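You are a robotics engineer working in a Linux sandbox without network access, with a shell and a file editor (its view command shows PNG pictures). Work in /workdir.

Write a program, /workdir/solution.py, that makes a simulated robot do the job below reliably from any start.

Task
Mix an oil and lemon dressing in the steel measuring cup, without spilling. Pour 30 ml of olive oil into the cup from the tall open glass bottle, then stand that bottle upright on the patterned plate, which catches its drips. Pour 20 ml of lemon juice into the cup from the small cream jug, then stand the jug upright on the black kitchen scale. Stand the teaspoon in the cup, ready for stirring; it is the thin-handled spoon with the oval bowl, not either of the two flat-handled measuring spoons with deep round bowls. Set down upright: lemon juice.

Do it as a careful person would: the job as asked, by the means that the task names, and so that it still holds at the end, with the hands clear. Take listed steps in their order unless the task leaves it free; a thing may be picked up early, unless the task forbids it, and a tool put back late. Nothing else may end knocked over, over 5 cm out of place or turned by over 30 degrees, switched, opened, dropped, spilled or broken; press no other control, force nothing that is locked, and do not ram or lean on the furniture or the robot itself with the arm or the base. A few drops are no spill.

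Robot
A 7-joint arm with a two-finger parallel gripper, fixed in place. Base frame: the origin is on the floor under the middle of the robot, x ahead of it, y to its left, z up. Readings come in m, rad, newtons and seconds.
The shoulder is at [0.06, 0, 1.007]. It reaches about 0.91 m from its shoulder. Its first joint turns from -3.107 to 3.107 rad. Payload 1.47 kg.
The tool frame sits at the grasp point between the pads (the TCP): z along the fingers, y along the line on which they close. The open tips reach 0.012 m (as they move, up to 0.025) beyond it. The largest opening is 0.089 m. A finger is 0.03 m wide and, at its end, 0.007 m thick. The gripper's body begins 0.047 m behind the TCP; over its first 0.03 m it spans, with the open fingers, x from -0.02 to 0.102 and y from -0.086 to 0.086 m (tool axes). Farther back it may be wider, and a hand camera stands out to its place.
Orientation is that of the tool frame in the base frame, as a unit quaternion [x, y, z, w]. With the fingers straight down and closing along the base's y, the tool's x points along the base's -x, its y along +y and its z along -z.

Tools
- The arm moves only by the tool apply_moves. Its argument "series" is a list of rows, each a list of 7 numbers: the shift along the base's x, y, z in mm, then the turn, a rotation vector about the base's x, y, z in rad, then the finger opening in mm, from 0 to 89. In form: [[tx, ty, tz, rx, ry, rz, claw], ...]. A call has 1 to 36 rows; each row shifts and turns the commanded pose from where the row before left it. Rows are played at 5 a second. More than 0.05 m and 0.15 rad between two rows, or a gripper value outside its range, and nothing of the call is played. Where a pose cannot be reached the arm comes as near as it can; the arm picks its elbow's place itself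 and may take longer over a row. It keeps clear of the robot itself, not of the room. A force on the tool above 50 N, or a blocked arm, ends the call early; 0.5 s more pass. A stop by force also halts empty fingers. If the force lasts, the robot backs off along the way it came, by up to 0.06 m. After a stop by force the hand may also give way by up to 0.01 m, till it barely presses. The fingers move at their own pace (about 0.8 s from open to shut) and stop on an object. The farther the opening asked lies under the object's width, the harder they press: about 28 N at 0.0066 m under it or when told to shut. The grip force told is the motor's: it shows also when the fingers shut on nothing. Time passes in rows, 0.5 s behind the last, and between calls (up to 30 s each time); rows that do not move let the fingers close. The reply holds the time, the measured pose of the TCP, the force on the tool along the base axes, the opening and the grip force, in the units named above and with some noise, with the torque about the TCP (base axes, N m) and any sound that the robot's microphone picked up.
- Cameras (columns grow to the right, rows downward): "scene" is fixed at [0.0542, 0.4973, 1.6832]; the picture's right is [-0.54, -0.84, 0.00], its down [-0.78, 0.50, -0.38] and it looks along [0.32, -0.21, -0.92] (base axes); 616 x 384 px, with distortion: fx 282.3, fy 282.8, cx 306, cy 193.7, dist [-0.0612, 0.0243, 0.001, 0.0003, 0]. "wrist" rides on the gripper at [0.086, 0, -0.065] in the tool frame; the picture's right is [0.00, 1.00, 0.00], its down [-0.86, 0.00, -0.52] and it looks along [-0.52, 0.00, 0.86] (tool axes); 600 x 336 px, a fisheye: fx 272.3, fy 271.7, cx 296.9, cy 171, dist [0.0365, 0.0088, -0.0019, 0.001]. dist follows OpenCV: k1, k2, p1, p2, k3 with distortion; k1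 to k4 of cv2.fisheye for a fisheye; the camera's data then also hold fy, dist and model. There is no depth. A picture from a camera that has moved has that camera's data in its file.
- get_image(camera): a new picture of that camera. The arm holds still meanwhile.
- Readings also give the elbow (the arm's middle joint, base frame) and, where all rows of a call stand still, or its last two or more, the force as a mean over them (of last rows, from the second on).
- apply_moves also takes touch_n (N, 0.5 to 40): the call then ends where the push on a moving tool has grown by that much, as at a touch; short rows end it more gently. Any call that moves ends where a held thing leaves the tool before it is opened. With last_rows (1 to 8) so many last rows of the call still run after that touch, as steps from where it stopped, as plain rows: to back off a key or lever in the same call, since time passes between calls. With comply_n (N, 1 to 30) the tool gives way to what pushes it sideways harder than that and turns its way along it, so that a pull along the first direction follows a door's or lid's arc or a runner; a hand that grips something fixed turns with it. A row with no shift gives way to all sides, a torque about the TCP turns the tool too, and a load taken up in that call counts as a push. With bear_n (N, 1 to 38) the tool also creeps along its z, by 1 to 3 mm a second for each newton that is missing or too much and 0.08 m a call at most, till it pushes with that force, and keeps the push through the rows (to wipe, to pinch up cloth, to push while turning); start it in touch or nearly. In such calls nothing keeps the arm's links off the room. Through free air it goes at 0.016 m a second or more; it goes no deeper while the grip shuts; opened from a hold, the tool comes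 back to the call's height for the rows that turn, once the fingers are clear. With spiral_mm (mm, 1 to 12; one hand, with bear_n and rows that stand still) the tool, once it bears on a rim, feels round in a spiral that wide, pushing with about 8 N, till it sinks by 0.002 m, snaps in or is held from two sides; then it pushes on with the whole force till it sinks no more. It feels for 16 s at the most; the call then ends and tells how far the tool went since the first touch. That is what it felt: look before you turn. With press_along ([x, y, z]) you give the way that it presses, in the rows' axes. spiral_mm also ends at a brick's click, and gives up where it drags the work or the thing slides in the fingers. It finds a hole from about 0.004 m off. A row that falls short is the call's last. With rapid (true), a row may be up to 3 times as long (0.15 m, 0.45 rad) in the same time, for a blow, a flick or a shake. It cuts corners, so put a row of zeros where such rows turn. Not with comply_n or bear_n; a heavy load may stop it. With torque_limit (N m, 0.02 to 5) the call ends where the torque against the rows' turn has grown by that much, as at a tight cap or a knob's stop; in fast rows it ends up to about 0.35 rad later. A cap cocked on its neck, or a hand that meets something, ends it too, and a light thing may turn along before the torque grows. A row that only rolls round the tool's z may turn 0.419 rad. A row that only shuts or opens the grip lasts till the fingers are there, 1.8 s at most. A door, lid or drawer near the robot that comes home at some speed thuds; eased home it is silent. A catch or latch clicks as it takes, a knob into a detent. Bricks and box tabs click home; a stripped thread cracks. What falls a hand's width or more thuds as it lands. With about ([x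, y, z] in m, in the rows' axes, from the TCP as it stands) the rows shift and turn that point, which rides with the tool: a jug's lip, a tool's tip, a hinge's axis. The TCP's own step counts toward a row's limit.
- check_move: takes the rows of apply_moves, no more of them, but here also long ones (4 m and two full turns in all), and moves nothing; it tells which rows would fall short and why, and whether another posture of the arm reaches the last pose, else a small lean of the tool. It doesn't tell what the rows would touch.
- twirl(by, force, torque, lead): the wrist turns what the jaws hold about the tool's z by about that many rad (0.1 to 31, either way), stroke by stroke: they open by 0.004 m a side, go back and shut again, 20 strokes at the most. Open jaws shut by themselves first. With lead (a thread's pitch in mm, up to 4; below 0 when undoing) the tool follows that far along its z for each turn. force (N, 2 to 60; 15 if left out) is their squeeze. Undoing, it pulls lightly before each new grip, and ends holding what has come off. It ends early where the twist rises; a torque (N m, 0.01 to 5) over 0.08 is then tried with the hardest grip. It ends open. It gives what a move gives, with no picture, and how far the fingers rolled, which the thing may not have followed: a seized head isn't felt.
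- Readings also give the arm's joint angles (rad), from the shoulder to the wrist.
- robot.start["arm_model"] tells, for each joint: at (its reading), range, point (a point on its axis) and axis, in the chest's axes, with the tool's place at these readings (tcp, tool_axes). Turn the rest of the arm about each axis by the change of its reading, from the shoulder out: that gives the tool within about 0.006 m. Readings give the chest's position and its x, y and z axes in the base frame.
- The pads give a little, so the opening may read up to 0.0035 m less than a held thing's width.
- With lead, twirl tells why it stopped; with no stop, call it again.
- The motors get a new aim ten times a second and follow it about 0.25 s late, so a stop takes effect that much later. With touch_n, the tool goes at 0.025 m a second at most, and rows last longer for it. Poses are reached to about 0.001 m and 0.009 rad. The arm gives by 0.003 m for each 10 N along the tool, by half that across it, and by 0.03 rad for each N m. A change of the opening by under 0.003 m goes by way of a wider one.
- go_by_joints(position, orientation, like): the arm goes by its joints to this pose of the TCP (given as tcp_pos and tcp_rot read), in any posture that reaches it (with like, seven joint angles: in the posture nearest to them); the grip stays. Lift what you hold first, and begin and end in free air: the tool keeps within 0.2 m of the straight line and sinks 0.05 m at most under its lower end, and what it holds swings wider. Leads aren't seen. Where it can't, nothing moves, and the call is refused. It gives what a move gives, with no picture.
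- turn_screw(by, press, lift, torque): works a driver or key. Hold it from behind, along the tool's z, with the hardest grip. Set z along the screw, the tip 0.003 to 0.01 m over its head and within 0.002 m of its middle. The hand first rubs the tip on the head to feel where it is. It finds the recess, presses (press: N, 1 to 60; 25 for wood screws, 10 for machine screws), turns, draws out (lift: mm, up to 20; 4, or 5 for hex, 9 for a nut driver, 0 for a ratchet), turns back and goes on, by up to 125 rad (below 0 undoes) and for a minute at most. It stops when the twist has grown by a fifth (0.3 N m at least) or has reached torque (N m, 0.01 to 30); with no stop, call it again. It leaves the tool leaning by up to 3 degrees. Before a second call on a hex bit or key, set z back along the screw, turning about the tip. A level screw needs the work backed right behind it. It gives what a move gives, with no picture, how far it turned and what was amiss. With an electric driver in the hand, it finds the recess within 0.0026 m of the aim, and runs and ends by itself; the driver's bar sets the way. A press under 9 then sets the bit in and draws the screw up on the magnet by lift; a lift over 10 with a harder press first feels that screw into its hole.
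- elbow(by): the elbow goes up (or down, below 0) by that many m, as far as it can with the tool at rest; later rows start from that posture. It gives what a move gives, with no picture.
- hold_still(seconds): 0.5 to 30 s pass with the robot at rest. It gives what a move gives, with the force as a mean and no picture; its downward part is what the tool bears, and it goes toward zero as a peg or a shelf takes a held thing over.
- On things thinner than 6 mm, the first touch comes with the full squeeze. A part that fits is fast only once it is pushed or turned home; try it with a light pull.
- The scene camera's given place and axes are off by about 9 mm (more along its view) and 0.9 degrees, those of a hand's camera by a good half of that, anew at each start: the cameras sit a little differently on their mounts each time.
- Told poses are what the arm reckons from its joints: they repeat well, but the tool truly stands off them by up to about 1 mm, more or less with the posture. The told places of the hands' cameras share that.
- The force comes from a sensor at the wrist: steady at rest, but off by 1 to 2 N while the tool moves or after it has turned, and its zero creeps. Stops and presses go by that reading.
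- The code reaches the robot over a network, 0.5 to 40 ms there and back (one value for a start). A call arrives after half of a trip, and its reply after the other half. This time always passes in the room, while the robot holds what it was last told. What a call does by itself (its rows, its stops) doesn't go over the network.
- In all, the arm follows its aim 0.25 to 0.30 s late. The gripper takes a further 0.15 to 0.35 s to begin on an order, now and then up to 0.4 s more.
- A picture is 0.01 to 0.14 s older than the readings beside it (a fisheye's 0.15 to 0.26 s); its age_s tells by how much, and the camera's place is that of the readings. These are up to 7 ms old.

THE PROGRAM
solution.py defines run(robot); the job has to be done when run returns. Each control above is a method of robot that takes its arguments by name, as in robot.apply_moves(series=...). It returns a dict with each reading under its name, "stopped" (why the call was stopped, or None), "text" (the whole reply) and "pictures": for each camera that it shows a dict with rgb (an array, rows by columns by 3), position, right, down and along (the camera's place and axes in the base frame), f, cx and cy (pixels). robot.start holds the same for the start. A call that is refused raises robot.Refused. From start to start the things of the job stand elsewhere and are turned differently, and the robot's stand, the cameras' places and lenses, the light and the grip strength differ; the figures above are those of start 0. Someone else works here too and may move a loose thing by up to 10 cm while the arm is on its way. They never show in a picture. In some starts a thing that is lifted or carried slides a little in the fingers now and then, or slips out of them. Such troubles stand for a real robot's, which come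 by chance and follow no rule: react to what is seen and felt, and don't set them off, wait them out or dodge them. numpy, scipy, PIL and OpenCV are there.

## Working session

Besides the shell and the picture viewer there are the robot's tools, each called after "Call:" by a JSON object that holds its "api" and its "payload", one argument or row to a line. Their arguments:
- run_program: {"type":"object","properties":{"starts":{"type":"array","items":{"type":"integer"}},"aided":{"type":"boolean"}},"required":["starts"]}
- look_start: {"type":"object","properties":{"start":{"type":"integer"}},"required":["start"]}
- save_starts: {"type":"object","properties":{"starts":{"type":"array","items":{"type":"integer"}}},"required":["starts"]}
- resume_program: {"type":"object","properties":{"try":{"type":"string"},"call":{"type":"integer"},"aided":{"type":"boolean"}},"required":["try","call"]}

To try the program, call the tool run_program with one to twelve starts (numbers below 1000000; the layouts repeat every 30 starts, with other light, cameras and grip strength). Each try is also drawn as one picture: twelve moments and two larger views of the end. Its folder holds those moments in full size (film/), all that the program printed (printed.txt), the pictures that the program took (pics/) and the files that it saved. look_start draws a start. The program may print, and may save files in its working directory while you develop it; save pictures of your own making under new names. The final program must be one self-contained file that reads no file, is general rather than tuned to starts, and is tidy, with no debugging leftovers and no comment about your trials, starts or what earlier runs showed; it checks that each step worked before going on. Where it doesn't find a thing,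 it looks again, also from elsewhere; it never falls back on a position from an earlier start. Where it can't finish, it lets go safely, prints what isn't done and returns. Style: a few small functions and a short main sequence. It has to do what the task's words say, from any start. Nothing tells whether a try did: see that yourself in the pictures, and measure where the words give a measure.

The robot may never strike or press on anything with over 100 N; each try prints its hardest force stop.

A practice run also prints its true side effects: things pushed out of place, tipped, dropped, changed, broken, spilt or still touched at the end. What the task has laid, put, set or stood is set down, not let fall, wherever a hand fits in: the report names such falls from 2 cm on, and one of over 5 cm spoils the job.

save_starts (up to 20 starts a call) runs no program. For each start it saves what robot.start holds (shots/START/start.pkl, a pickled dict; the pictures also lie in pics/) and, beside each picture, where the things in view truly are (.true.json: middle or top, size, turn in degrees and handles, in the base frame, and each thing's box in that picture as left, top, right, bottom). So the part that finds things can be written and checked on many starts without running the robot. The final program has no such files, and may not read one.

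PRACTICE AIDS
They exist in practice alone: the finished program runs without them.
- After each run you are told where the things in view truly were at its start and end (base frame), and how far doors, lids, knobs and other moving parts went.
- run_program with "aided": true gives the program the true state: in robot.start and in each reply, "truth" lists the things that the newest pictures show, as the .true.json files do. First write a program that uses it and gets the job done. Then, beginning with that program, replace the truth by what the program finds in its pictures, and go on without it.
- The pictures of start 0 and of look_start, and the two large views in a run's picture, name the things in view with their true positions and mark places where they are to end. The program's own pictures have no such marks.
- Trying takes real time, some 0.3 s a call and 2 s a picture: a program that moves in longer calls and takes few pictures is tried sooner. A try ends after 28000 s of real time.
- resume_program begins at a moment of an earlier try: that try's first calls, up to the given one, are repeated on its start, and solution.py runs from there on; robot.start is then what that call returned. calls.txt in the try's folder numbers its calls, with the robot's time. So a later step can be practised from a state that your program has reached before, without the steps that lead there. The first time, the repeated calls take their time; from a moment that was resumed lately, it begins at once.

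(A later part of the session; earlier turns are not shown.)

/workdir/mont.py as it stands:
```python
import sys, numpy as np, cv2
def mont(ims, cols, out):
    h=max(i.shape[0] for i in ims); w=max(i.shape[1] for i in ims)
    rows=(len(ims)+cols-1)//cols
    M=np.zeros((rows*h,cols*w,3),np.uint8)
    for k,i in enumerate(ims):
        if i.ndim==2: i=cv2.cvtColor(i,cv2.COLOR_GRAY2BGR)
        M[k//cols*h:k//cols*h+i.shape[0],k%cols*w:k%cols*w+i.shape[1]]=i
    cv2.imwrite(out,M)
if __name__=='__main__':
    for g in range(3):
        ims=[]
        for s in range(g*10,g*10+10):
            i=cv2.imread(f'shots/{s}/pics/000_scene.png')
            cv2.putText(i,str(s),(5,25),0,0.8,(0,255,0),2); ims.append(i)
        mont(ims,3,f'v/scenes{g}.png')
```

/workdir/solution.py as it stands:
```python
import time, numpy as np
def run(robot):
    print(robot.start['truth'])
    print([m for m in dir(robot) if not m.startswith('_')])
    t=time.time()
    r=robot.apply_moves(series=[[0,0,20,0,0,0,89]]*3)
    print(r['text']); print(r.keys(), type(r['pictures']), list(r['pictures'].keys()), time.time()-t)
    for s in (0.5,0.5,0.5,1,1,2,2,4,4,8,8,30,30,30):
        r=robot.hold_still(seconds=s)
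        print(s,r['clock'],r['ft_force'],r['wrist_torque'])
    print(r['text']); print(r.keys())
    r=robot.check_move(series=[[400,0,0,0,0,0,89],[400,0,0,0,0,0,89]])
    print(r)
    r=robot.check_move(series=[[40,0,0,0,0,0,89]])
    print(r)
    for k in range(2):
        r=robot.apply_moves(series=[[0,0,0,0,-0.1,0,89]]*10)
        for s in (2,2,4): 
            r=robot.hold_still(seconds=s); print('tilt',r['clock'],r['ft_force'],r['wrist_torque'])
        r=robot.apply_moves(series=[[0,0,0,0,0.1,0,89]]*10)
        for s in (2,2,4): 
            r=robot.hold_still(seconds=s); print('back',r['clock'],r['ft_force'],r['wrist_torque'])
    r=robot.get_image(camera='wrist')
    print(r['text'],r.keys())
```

View /workdir/v/top0.png

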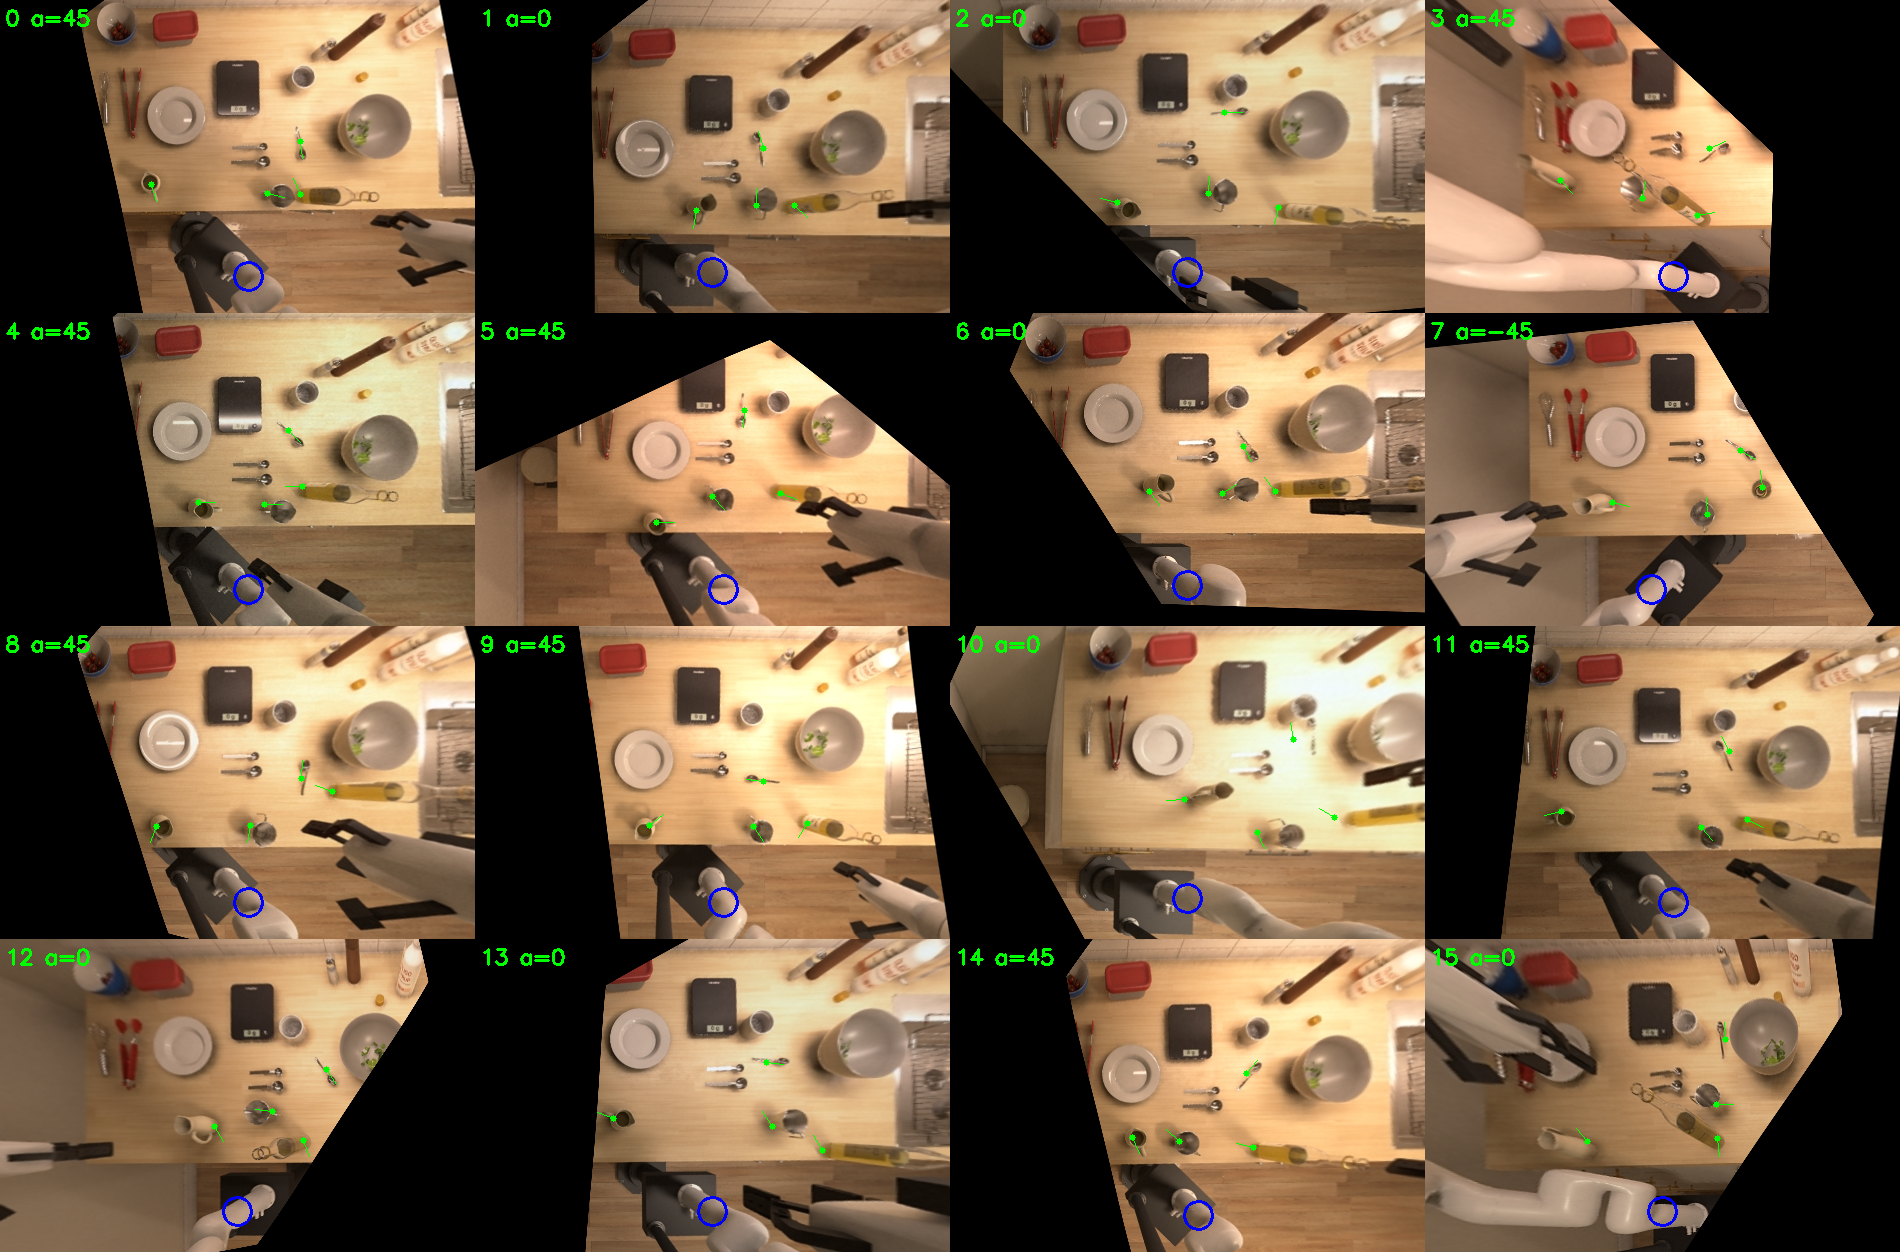

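```bash
cd /workdir; ls -R runs | head -40; cut -c1-420 runs/003_start0/printed.txt; cat runs/003_start0/calls.txt | head
```

```text
runs:
003_start0

runs/003_start0:
calls.txt
film
film.png
pics
printed.txt
solution.py

runs/003_start0/film:
00_0s.png
01_6s.png
02_21s.png
03_30s.png
04_38s.png
05_69s.png
06_130s.png
07_137s.png
08_147s.png
09_156s.png
10_178s.png
11_178s.png

runs/003_start0/pics:
000_scene.json
000_scene.png
000_wrist.json
000_wrist.png
047_wrist.json
047_wrist.png
[{'name': 'olive oil bottle', 'centre': [0.443, 0.084, 1.034], 'size': [0.064, 0.064, 0.268], 'yaw': 69.0, 'tilt': 0, 'foot_top_z': [0.9, 1.168]}, {'name': 'steel measuring cup', 'centre': [0.352, 0.181, 0.932], 'size': [0.117, 0.084, 0.065], 'yaw': -59.0, 'tilt': 0, 'foot_top_z': [0.9, 0.965]}, {'name': 'salad plate', 'centre': [0.317, 0.667, 0.911], 'size': [0.23, 0.226, 0.021], 'yaw': 120.0, 'tilt': 0, 'foot_top_z
['Refused', 'start']
clock: 1.2
tcp_pos: [0.3782, 0.022, 1.2742]
tcp_rot: [0.001, 1.0, 0.001, 0.001]
ft_force: [-0.2, 0.0, -0.2]
wrist_torque: [0.0, -0.03, -0.01]
gripper_width: 0.0888
gripper_force: 0.1
joint angles: [1.445, -0.539, -0.744, 1.381, -0.422, 2.131, -2.597]
elbow: [0.081, -0.121, 1.2781]
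joints allow a turn about the tool's z of: [6.109, -1.047]
chest position: [-0.0001, 0.0, 1.007]
chest axes: [[1.0, 0.0, 0.0], [0.0, 1.0, 0.0], [0.0, 0.0, 1.0]]
dict_keys(['stopped', 'text', 'clock', 'tcp_pos', 'tcp_rot', 'ft_force', 'wrist_torque', 'gripper_width', 'gripper_force', 'joint angles', 'elbow', "joints allow a turn about the tool's z of", 'chest position', 'chest axes', 'truth', 'pictures']) <class 'dict'> [] 1.685988426208496
0.5 2.2 [-0.2, -0.3, -0.1] [0.05, -0.03, -0.01]
0.5 3.2 [0.0, -0.2, -0.1] [0.04, -0.01, -0.01]
0.5 4.2 [0.0, -0.3, -0.1] [0.04, 0.0, -0.01]
1 5.7 [-0.1, -0.2, -0.1] [0.03, -0.02, -0.01]
1 7.2 [-0.2, -0.2, 0.0] [0.03, -0.04, -0.01]
2 9.7 [-0.2, -0.1, 0.0] [0.01, -0.03, -0.01]
2 12.2 [-0.1, -0.1, 0.1] [0.02, -0.02, -0.01]
4 16.7 [-0.1, -0.1, 0.2] [0.02, -0.04, -0.01]
4 21.2 [0.0, -0.1, 0.0] [0.02, -0.02, 0.0]
8 29.7 [0.0, -0.1, 0.0] [0.02, -0.02, 0.0]
8 38.2 [-0.1, 0.1, 0.2] [-0.02, -0.02, 0.0]
30 68.7 [0.0, 0.1, -0.1] [-0.01, -0.02, 0.0]
30 99.2 [-0.2, 0.3, 0.0] [-0.04, -0.04, 0.0]
30 129.7 [-0.3, 0.1, 0.0] [-0.03, -0.05, 0.0]
clock: 129.7
tcp_pos: [0.378, 0.0217, 1.2742]
tcp_rot: [0.001, 1.0, 0.0, 0.0]
ft_force: [-0.3, 0.1, 0.0]
mean force: [-0.24, 0.07, 0.03]
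wrist_torque: [-0.03, -0.05, 0.0]
gripper_width: 0.0888
gripper_force: 0.0
joint angles: [1.445, -0.539, -0.742, 1.382, -0.422, 2.133, -2.597]
elbow: [0.08, -0.121, 1.2778]
chest position: [-0.0001, 0.0, 1.007]
chest axes: [[1.0, 0.0, 0.0], [0.0, 1.0, 0.0], [0.0, 0.0, 1.0]]
dict_keys(['stopped', 'text', 'clock', 'tcp_pos', 'tcp_rot', 'ft_force', 'mean force', 'wrist_torque', 'gripper_width', 'gripper_force', 'joint angles', 'elbow', 'chest position', 'chest axes', 'truth', 'pictures'])
{'stopped': None, 'text': 'would fall short: row 1, 2 (row 1: the arm is stretched; short by 0.247 m and 0.0 rad; no clear posture reaches the last pose from here)', 'would fall short': 'row 1, 2 (row 1: the arm is stretched; short by 0.247 m and 0.0 rad; no clear posture reaches the last pose from here)', 'truth': [{'name': 'olive oil bottle', 'centre': [0.443, 0.084, 1.034], 'size': [0.064, 0.064, 0.268], 'yaw': 69
{'stopped': None, 'text': 'every row is in reach', 'every row is in reach': '', 'truth': [{'name': 'olive oil bottle', 'centre': [0.443, 0.084, 1.034], 'size': [0.064, 0.064, 0.268], 'yaw': 69.0, 'tilt': 0, 'foot_top_z': [0.9, 1.168]}, {'name': 'steel measuring cup', 'centre': [0.352, 0.181, 0.932], 'size': [0.117, 0.084, 0.065], 'yaw': -59.0, 'tilt': 0, 'foot_top_z': [0.9, 0.965]}, {'name': 'salad plate', 'centre': 
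tilt 134.8 [0.2, 0.0, -0.1] [-0.02, 0.0, -0.01]
tilt 137.3 [0.3, 0.0, -0.1] [-0.02, 0.01, -0.01]
tilt 141.8 [0.1, -0.1, -0.1] [-0.01, -0.01, 0.01]
back 146.8 [-0.3, 0.0, -0.2] [-0.02, -0.05, -0.02]
back 149.4 [-0.2, 0.0, -0.2] [-0.01, -0.04, -0.01]
back 153.9 [-0.3, 0.1, -0.1] [-0.03, -0.06, -0.02]
tilt 158.9 [0.0, -0.2, 0.1] [0.0, 0.01, 0.01]
tilt 161.4 [0.1, -0.1, 0.0] [-0.02, 0.01, -0.01]
tilt 165.9 [0.0, -0.1, 0.2] [-0.02, 0.03, -0.01]
back 171.0 [0.0, 0.1, 0.0] [-0.02, -0.02, -0.02]
back 173.5 [-0.2, -0.1, 0.0] [0.02, -0.04, -0.02]
back 178.0 [-0.3, -0.2, 0.1] [0.04, -0.06, -0.01]
taken dict_keys(['stopped', 'text', 'taken', 'truth', 'pictures'])
1 1.2 s apply_moves
2 2.2 s hold_still
3 3.2 s hold_still
4 4.2 s hold_still
5 5.7 s hold_still
6 7.2 s hold_still
7 9.7 s hold_still
8 12.2 s hold_still
9 16.7 s hold_still
10 21.2 s hold_still
```

View /workdir/runs/003_start0/film.png

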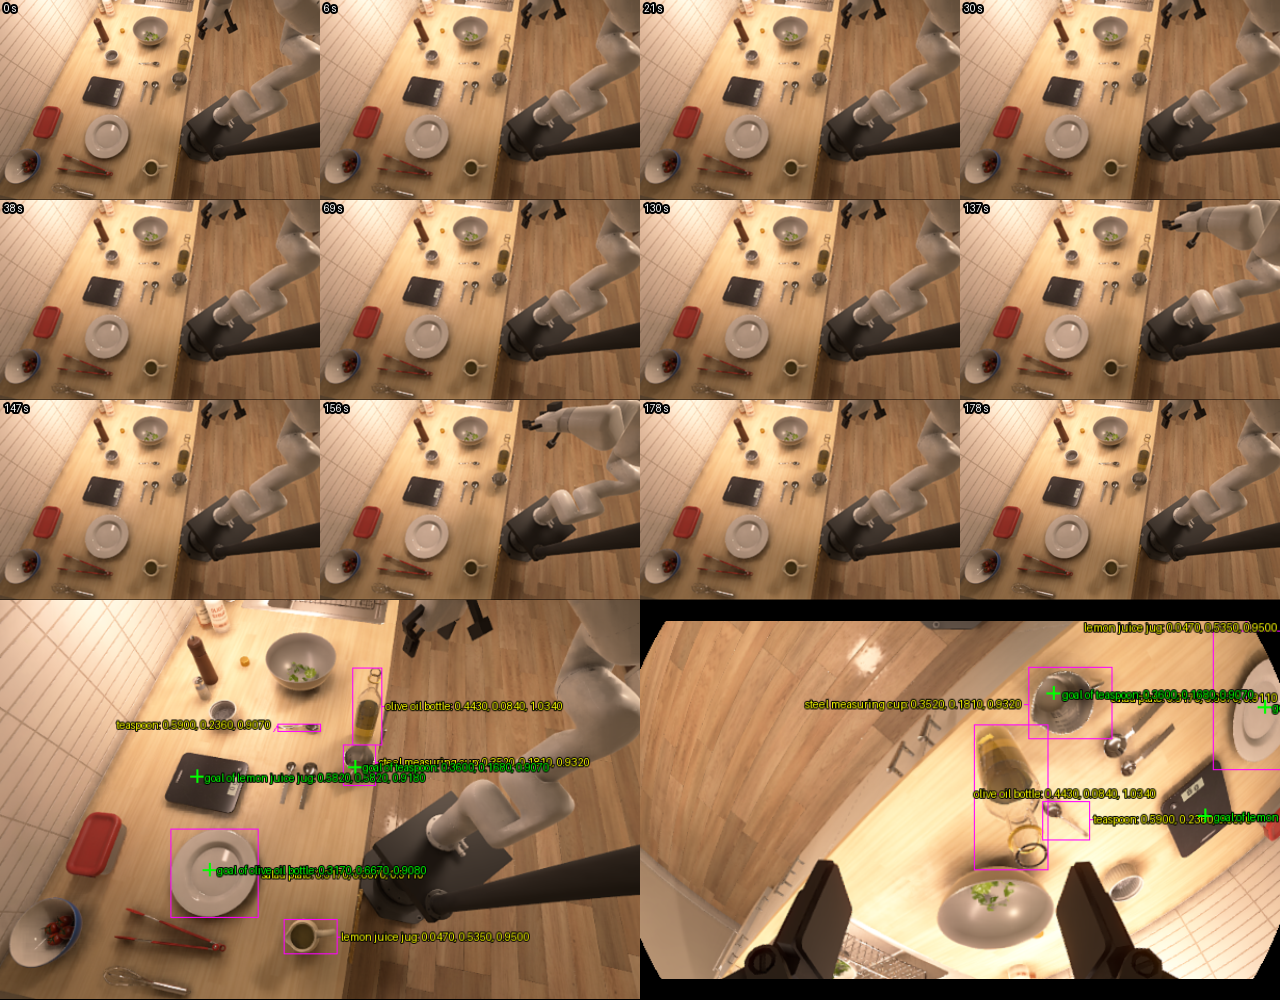

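```bash
cd /workdir; mkdir -p dev; cat > dev/base.py <<'E'
import time, pickle
import numpy as np, cv2
from scipy.spatial.transform import Rotation as Rot
np.set_printoptions(precision=4, suppress=True, linewidth=160)
UP=np.array([0,0,1.0])
def rv(v): return cv2.Rodrigues(np.asarray(v,float))[0]
def log(R): return Rot.from_matrix(R).as_rotvec()
def tool(az,pitch,roll=0.0):
    """fingers point along azimuth az, pitch below level; roll 0 = camera above"""
    z=np.array([np.cos(az)*np.cos(pitch),np.sin(az)*np.cos(pitch),-np.sin(pitch)])
    x=np.array([np.cos(az)*np.sin(pitch),np.sin(az)*np.sin(pitch),np.cos(pitch)])
    return np.column_stack([x,np.cross(z,x),z])@rv([0,0,roll])
class Kin:
    def __init__(s,start):
        m=start['arm_model']; o=np.array(start['chest position'])
        s.q0=np.array(m['at']); s.lim=np.array(m['range']); s.pt=np.array(m['point'])+o
        s.ax=np.array(m['axis']); s.ax/=np.linalg.norm(s.ax,axis=1)[:,None]
        s.p=np.array(m['tcp'])+o; s.R=Rot.from_matrix(np.array(m['tool_axes']).T).as_matrix()
    def fk(s,q):
        R=np.eye(3); t=np.zeros(3); P=[];A=[]
        for i in range(7):
            P.append(R@s.pt[i]+t); A.append(R@s.ax[i])
            Ri=rv(s.ax[i]*(q[i]-s.q0[i])); t=t+R@(s.pt[i]-Ri@s.pt[i]); R=R@Ri
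        return R@s.p+t,R@s.R,np.array(P),np.array(A)
    def ik(s,q,p,R,n=30,lam=1e-3):
        q=np.array(q,float)
        for k in range(n):
            pp,RR,P,A=s.fk(q); e=np.r_[p-pp,log(R@RR.T)]
            if np.abs(e).max()<2e-4: return q,True
            J=np.vstack([np.cross(A,pp-P).T,A.T])
            d=J.T@np.linalg.solve(J@J.T+lam**2*np.eye(6),e)
            d*=min(1,0.4/np.abs(d).max())
            q=np.clip(q+d,s.lim[:,0],s.lim[:,1])
        return q,False
class Arm:
    def __init__(s,robot):
        s.rb=robot; s.r=robot.start; s.kin=Kin(robot.start); s.grip=89; s.logd=[]; s.shots=[]
        s.sync()
    def sync(s):
        s.p=np.array(s.r['tcp_pos']); s.R=Rot.from_quat(s.r['tcp_rot']).as_matrix()
    @property
    def q(s): return np.array(s.r['joint angles'])
    def note(s,kind,r):
        s.r=r; s.logd.append((kind,{k:v for k,v in r.items() if k not in('pictures',)},s.p.copy(),s.R.copy()))
        if r['stopped']: print('STOP',kind,r['stopped']); s.sync()
        return r
    def move(s,p,R=None,step=0.03,turn=0.1,grip=None,**kw):
        R=s.R if R is None else R
        if grip is not None: s.grip=grip
        d=np.array(p)-s.p; w=log(R@s.R.T)
        n=int(max(1,np.ceil(np.linalg.norm(d)/step),np.ceil(np.linalg.norm(w)/turn)))
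        while n>0:
            k=min(n,36); dd=(np.array(p)-s.p)/n; ww=log(R@s.R.T)/n
            r=s.rb.apply_moves(series=[[*map(float,dd*1000),*map(float,ww),float(s.grip)]]*k,**kw)
            s.p=s.p+dd*k; s.R=rv(ww*k)@s.R; n-=k
            s.note('move',r)
            if r['stopped']: return r
        if np.linalg.norm(s.p-r['tcp_pos'])>0.005: print('SHORT',s.p,r['tcp_pos'],r['text'][-200:]); s.sync()
        return r
    def joints(s,p,R,like=None):
        kw={} if like is None else {'like':[float(a) for a in like]}
        r=s.rb.go_by_joints(position=[float(a) for a in p],orientation=[float(a) for a in Rot.from_matrix(R).as_quat()],**kw)
        s.p=np.array(p,float); s.R=R
        return s.note('joints',r)
    def shot(s,cam='wrist',tag=''):
        r=s.rb.get_image(camera=cam); p=dict(r['pictures'][cam]); p['tag']=tag; p['cam']=cam
        p['read']={k:v for k,v in s.r.items() if k not in('pictures','truth')}; p['truth']=r.get('truth')
        s.shots.append(p); return p
    def save(s,name):
        pickle.dump({'log':s.logd,'shots':s.shots,'start':s.rb.start},open(name,'wb'))
def truth(r,name):
    for t in r['truth']:
        if t['name']==name: return t
def project(c,P):
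    d=np.asarray(P,float)-c['position']; x=d@c['right']; y=d@c['down']; z=d@c['along']; k=c['dist']
    if c['model']=='fisheye':
        r=np.hypot(x,y)+1e-12; t=np.arctan2(r,z); t2=t*t
        s=t*(1+t2*(k[0]+t2*(k[1]+t2*(k[2]+t2*k[3]))))/r; a=x*s;b=y*s
    else:
        z=np.maximum(z,1e-3); a=x/z;b=y/z;r2=a*a+b*b; s=1+r2*(k[0]+r2*(k[1]+r2*k[4]))
        a,b=a*s+2*k[2]*a*b+k[3]*(r2+2*a*a),b*s+k[2]*(r2+2*b*b)+2*k[3]*a*b
    return np.stack([c['f']*a+c['cx'],c['fy']*b+c['cy']],-1)
def rays(c,uv):
    uv=np.asarray(uv,float); a=(uv[...,0]-c['cx'])/c['f']; b=(uv[...,1]-c['cy'])/c['fy']; k=c['dist']
    if c['model']=='fisheye':
        td=np.hypot(a,b)+1e-12; t=td.copy()
        for _ in range(8): t2=t*t; t=td/(1+t2*(k[0]+t2*(k[1]+t2*(k[2]+t2*k[3]))))
        x,y,z=np.sin(t)*a/td,np.sin(t)*b/td,np.cos(t)
    else:
        x,y=a,b
        for _ in range(10):
            r2=x*x+y*y; s=1+r2*(k[0]+r2*(k[1]+r2*k[4]))
            x,y=(a-2*k[2]*x*y-k[3]*(r2+2*x*x))/s,(b-k[2]*(r2+2*y*y)-2*k[3]*x*y)/s
        z=np.ones_like(x)
    d=x[...,None]*c['right']+y[...,None]*c['down']+z[...,None]*c['along']
    return d/np.linalg.norm(d,axis=-1,keepdims=True)
CAM=np.array([0.086,0,-0.065]); CAM_PITCH=np.arctan2(0.518,0.855)
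def view_pose(target,az,elev,dist):
    """tool pose whose camera looks at target along azimuth az, elev below level"""
    R=tool(az,elev-CAM_PITCH)
    d=np.array([np.cos(az)*np.cos(elev),np.sin(az)*np.cos(elev),-np.sin(elev)])
    return np.array(target)-d*dist-R@CAM,R
E
cat > dev/e1.py <<'E'
def run(robot):
    A=Arm(robot); S=robot.start
    jug=np.array(truth(S,'lemon juice jug')['centre']); cup=np.array(truth(S,'steel measuring cup')['centre'])
    bot=np.array(truth(S,'olive oil bottle')['centre']); sp=np.array(truth(S,'teaspoon')['centre'])
    sc=np.array(truth(S,'kitchen scale pan')['top']); pl=np.array(truth(S,'salad plate')['centre'])
    A.move(A.p+[0,0,0.1])
    def go(p,R,tag):
        try:
            A.joints(np.array([p[0],p[1],max(p[2],1.3)]),R)
        except robot.Refused as e:
            print('refused',tag,e); return
        A.move(p,R); print(tag,A.r['clock'],A.q,A.r['elbow'])
        A.shot('wrist',tag)
        A.move([p[0],p[1],max(p[2],1.3)],R)
    d=np.radians
    go(*view_pose([0.45,0.45,0.9],d(45),d(80),0.5),'over1')
    go(*view_pose([0.25,0.55,0.9],d(70),d(90),0.5),'over2')
    go(*view_pose([0.55,0.15,0.9],d(15),d(90),0.5),'over3')
    for az in (64,154,244,334):
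        go(*view_pose(jug,d(az),d(90),0.2),f'jugtop{az}')
    for az in (64,110,154,-26):
        go(*view_pose(jug,d(az),d(55),0.2),f'jug55_{az}')
    for az in (45,135):
        go(*view_pose(cup,d(az),d(90),0.2),f'cuptop{az}')
    for az in (-90,-45):
        go(*view_pose(cup,d(az),d(60),0.2),f'cup60_{az}')
    go(*view_pose(sp,d(45),d(90),0.16),'spoon')
    go(*view_pose(sc,d(45),d(60),0.25),'scale')
    go(*view_pose(pl,d(60),d(80),0.25),'plate')
    go(*view_pose(bot+[0,0,0.134],d(15),d(90),0.2),'bottop')
    go(*view_pose(bot+[0,0,0.03],d(-60),d(40),0.3),'bot40')
    A.save('e1.pkl')
E
cat dev/base.py dev/e1.py > solution.py
```

```text
(no output)
```

Call:
{"api": "run_program", "payload": {
  "starts": [0],
  "aided": true
}}

```text
start 0: the program ran to its end; ended at 102 s after 66 calls; force stops 1, the hardest at 73 N; side effects: none; picture: runs/004_start0/film.png
truly, at the start (base frame, m): olive oil bottle middle [0.443, 0.084, 1.034], turned 69.0 degrees; steel measuring cup middle [0.352, 0.181, 0.932], turned -59.0 degrees; salad plate middle [0.317, 0.667, 0.911], turned 120.0 degrees; lemon juice jug middle [0.047, 0.535, 0.95], turned -116.0 degrees; kitchen scale pan top [0.582, 0.582, 0.918], turned -45.0 degrees; teaspoon middle [0.59, 0.236, 0.907], turned -127.0 degrees; big measuring spoon middle [0.394, 0.327, 0.909], turned -45.0 degrees
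truly, at the end (base frame, m): olive oil bottle middle [0.443, 0.084, 1.034], turned 67.0 degrees; steel measuring cup middle [0.352, 0.181, 0.932], turned -59.0 degrees; salad plate middle [0.317, 0.667, 0.911], turned 120.0 degrees; lemon juice jug middle [0.047, 0.535, 0.95], turned -116.0 degrees; kitchen scale pan top [0.582, 0.582, 0.918], turned -45.0 degrees; teaspoon middle [0.59, 0.236, 0.907], turned -127.0 degrees
truly, parts that move: kitchen scale tare button slides from 0 (shut) to 2 (open) mm: -0 at the start, -0 to -0 on the way, -0 at the end; top drawer slides from 0 (shut) to 475 (open) mm: 0 at the start, 0 to 0 on the way, 0 at the end
over1 6.0 [ 0.901 -0.384  0.003  1.819 -0.091  0.991  0.14 ] [0.0221, -0.0481, 1.2979]
over2 10.4 [ 1.049 -0.042  0.187  1.333 -0.002  1.3    0.016] [0.0708, 0.039, 1.3019]
over3 13.4 [ 0.679 -0.283 -0.272  1.559 -0.148  1.316  0.129] [0.043, -0.0322, 1.302]
jugtop64 18.2 [ 1.47  -0.25   0.241  2.234 -0.363  0.723  0.819] [0.0448, -0.0208, 1.3041]
jugtop154 25.7 [ 1.143  0.017  0.171  1.885  0.578  1.185 -1.583] [0.0759, 0.0559, 1.299]
refused jugtop244 it found no way there; nothing moved
refused jugtop334 it found no way there; nothing moved
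refused jug55_64 it found no way there; nothing moved
jug55_110 32.9 [ 1.283 -0.473  0.136  2.688  1.937  0.534 -2.155] [0.0279, -0.081, 1.292]
jug55_154 40.0 [ 0.728  0.154  0.281  2.059  1.136  1.391 -2.189] [0.1209, 0.0739, 1.289]
refused jug55_-26 it found no way there; nothing moved
cuptop45 47.1 [ 0.295 -1.08   0.086  2.819  0.372  0.927 -0.585] [-0.1648, -0.064, 1.1912]
STOP move stopped in row 9: the force on the tool passed its limit at 73 N (the readings are from after the stop); the commanded pose is now the measured one
cuptop135 54.1 [-0.201 -0.276  0.323  1.895  0.419  1.728 -2.243] [0.0319, 0.0232, 1.303]
refused cup60_-90 it found no way there; nothing moved
cup60_-45 63.5 [ 0.134 -0.312  1.168  2.328 -0.646  1.511  2.229] [-0.016, 0.0381, 1.2919]
spoon 72.3 [ 0.129 -0.023  0.229  2.255  0.524  0.459 -0.85 ] [0.1018, 0.0169, 1.301]
scale 80.6 [ 1.447  0.347 -0.775  2.061 -0.637 -0.326  0.784] [0.113, 0.1289, 1.2701]
plate 88.0 [ 1.016  0.157  0.223  1.915 -0.403  0.387  0.497] [0.101, 0.088, 1.288]
bottop 94.7 [ 0.344 -0.693 -0.079  1.963 -0.054  1.326  0.005] [-0.0769, -0.0531, 1.266]
bot40 100.0 [ 1.297  0.103 -0.009  1.84  -1.073  2.19   2.164] [0.0828, 0.0789, 1.2929]
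```

```bash
cd /workdir; ls runs/004_start0; cat > vs.py <<'E'
import sys,pickle,cv2,numpy as np
from mont import mont
d=pickle.load(open(sys.argv[1],'rb'))
sel=d['shots'][int(sys.argv[2]):int(sys.argv[3])] if len(sys.argv)>3 else d['shots']
ims=[]
for k,s in enumerate(sel):
    i=np.ascontiguousarray(s['rgb'][...,::-1]); cv2.putText(i,f"{k+(int(sys.argv[2]) if len(sys.argv)>3 else 0)} {s['tag']}",(5,20),0,0.6,(0,255,0),2); ims.append(i)
mont(ims,int(sys.argv[4]) if len(sys.argv)>4 else 3,'v/s.png')
E
python3 vs.py runs/004_start0/e1.pkl
```

```text
calls.txt
e1.pkl
film
film.png
pics
printed.txt
solution.py
```

View /workdir/v/s.png

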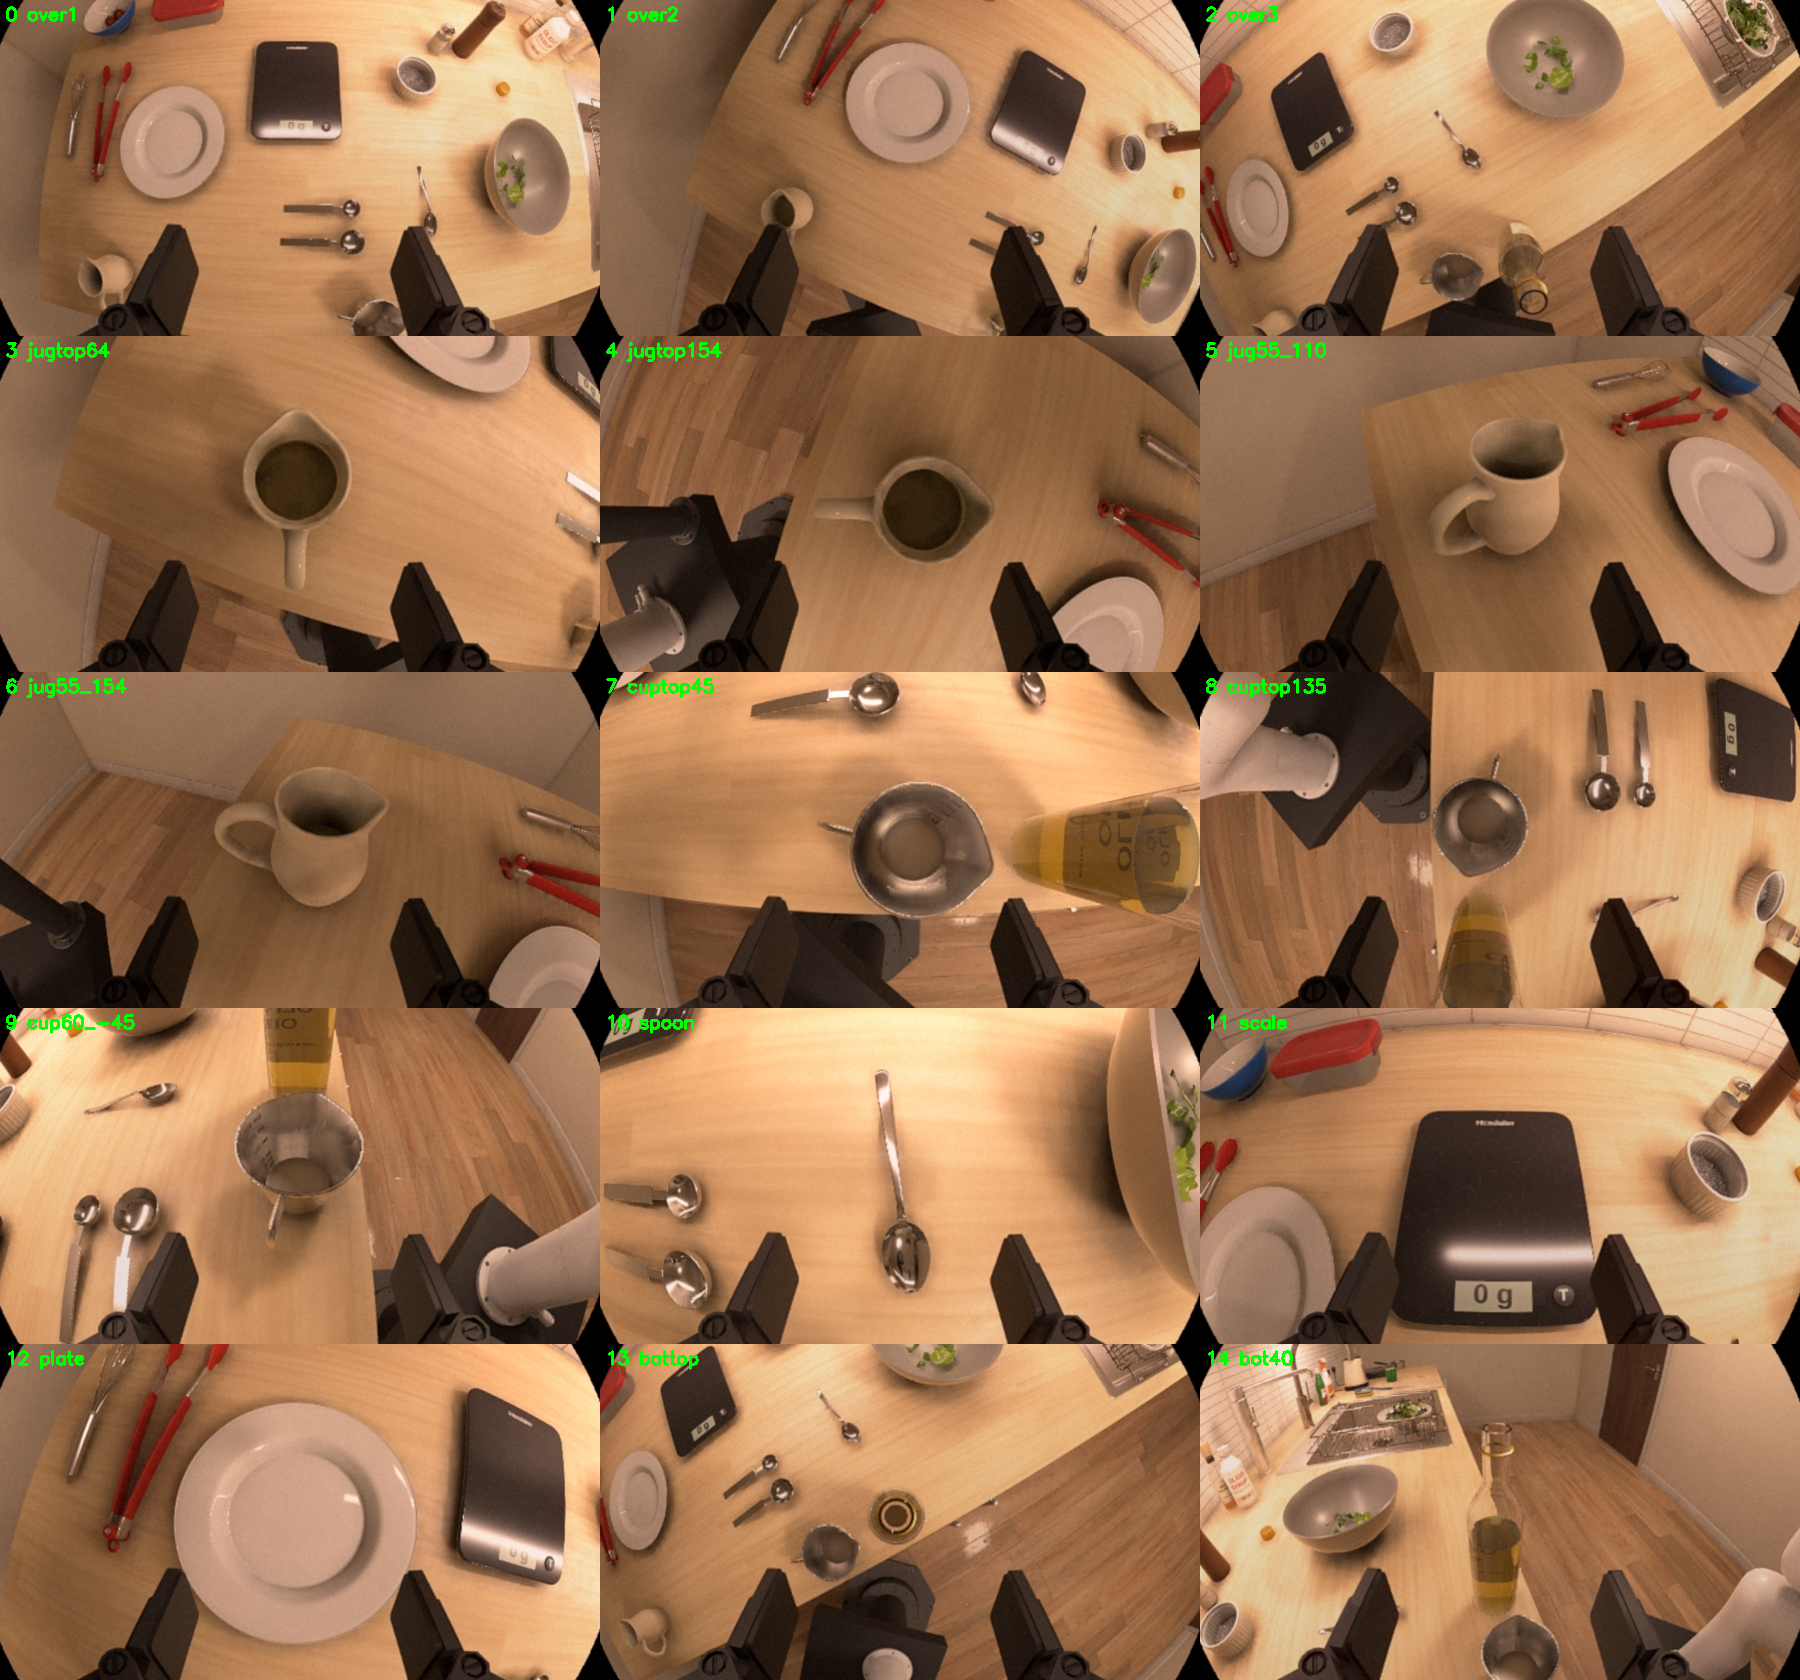

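```bash
cd /workdir; cat > zoom.py <<'E'
import sys,pickle,cv2,numpy as np
from mont import mont
def crop(s,cx,cy,h,k=3,g=1.0):
    i=s['rgb'][...,::-1]; i=cv2.copyMakeBorder(i,200,200,200,200,0)[cy-h+200:cy+h+200,cx-h+200:cx+h+200]
    i=np.clip(i*g,0,255).astype('u1')
    return cv2.resize(i,None,fx=k,fy=k,interpolation=cv2.INTER_CUBIC)
E
python3 - <<'E'
from zoom import *
S=pickle.load(open('runs/004_start0/e1.pkl','rb'))['shots']
mont([crop(S[3],297,160,100,3,1.7),crop(S[5],300,160,100,3,1.7),crop(S[6],300,165,100,3,1.7),crop(S[7],310,175,100),crop(S[9],300,150,100),crop(S[14],297,175,100)],3,'v/s.png')
E
```

```text
(no output)
```

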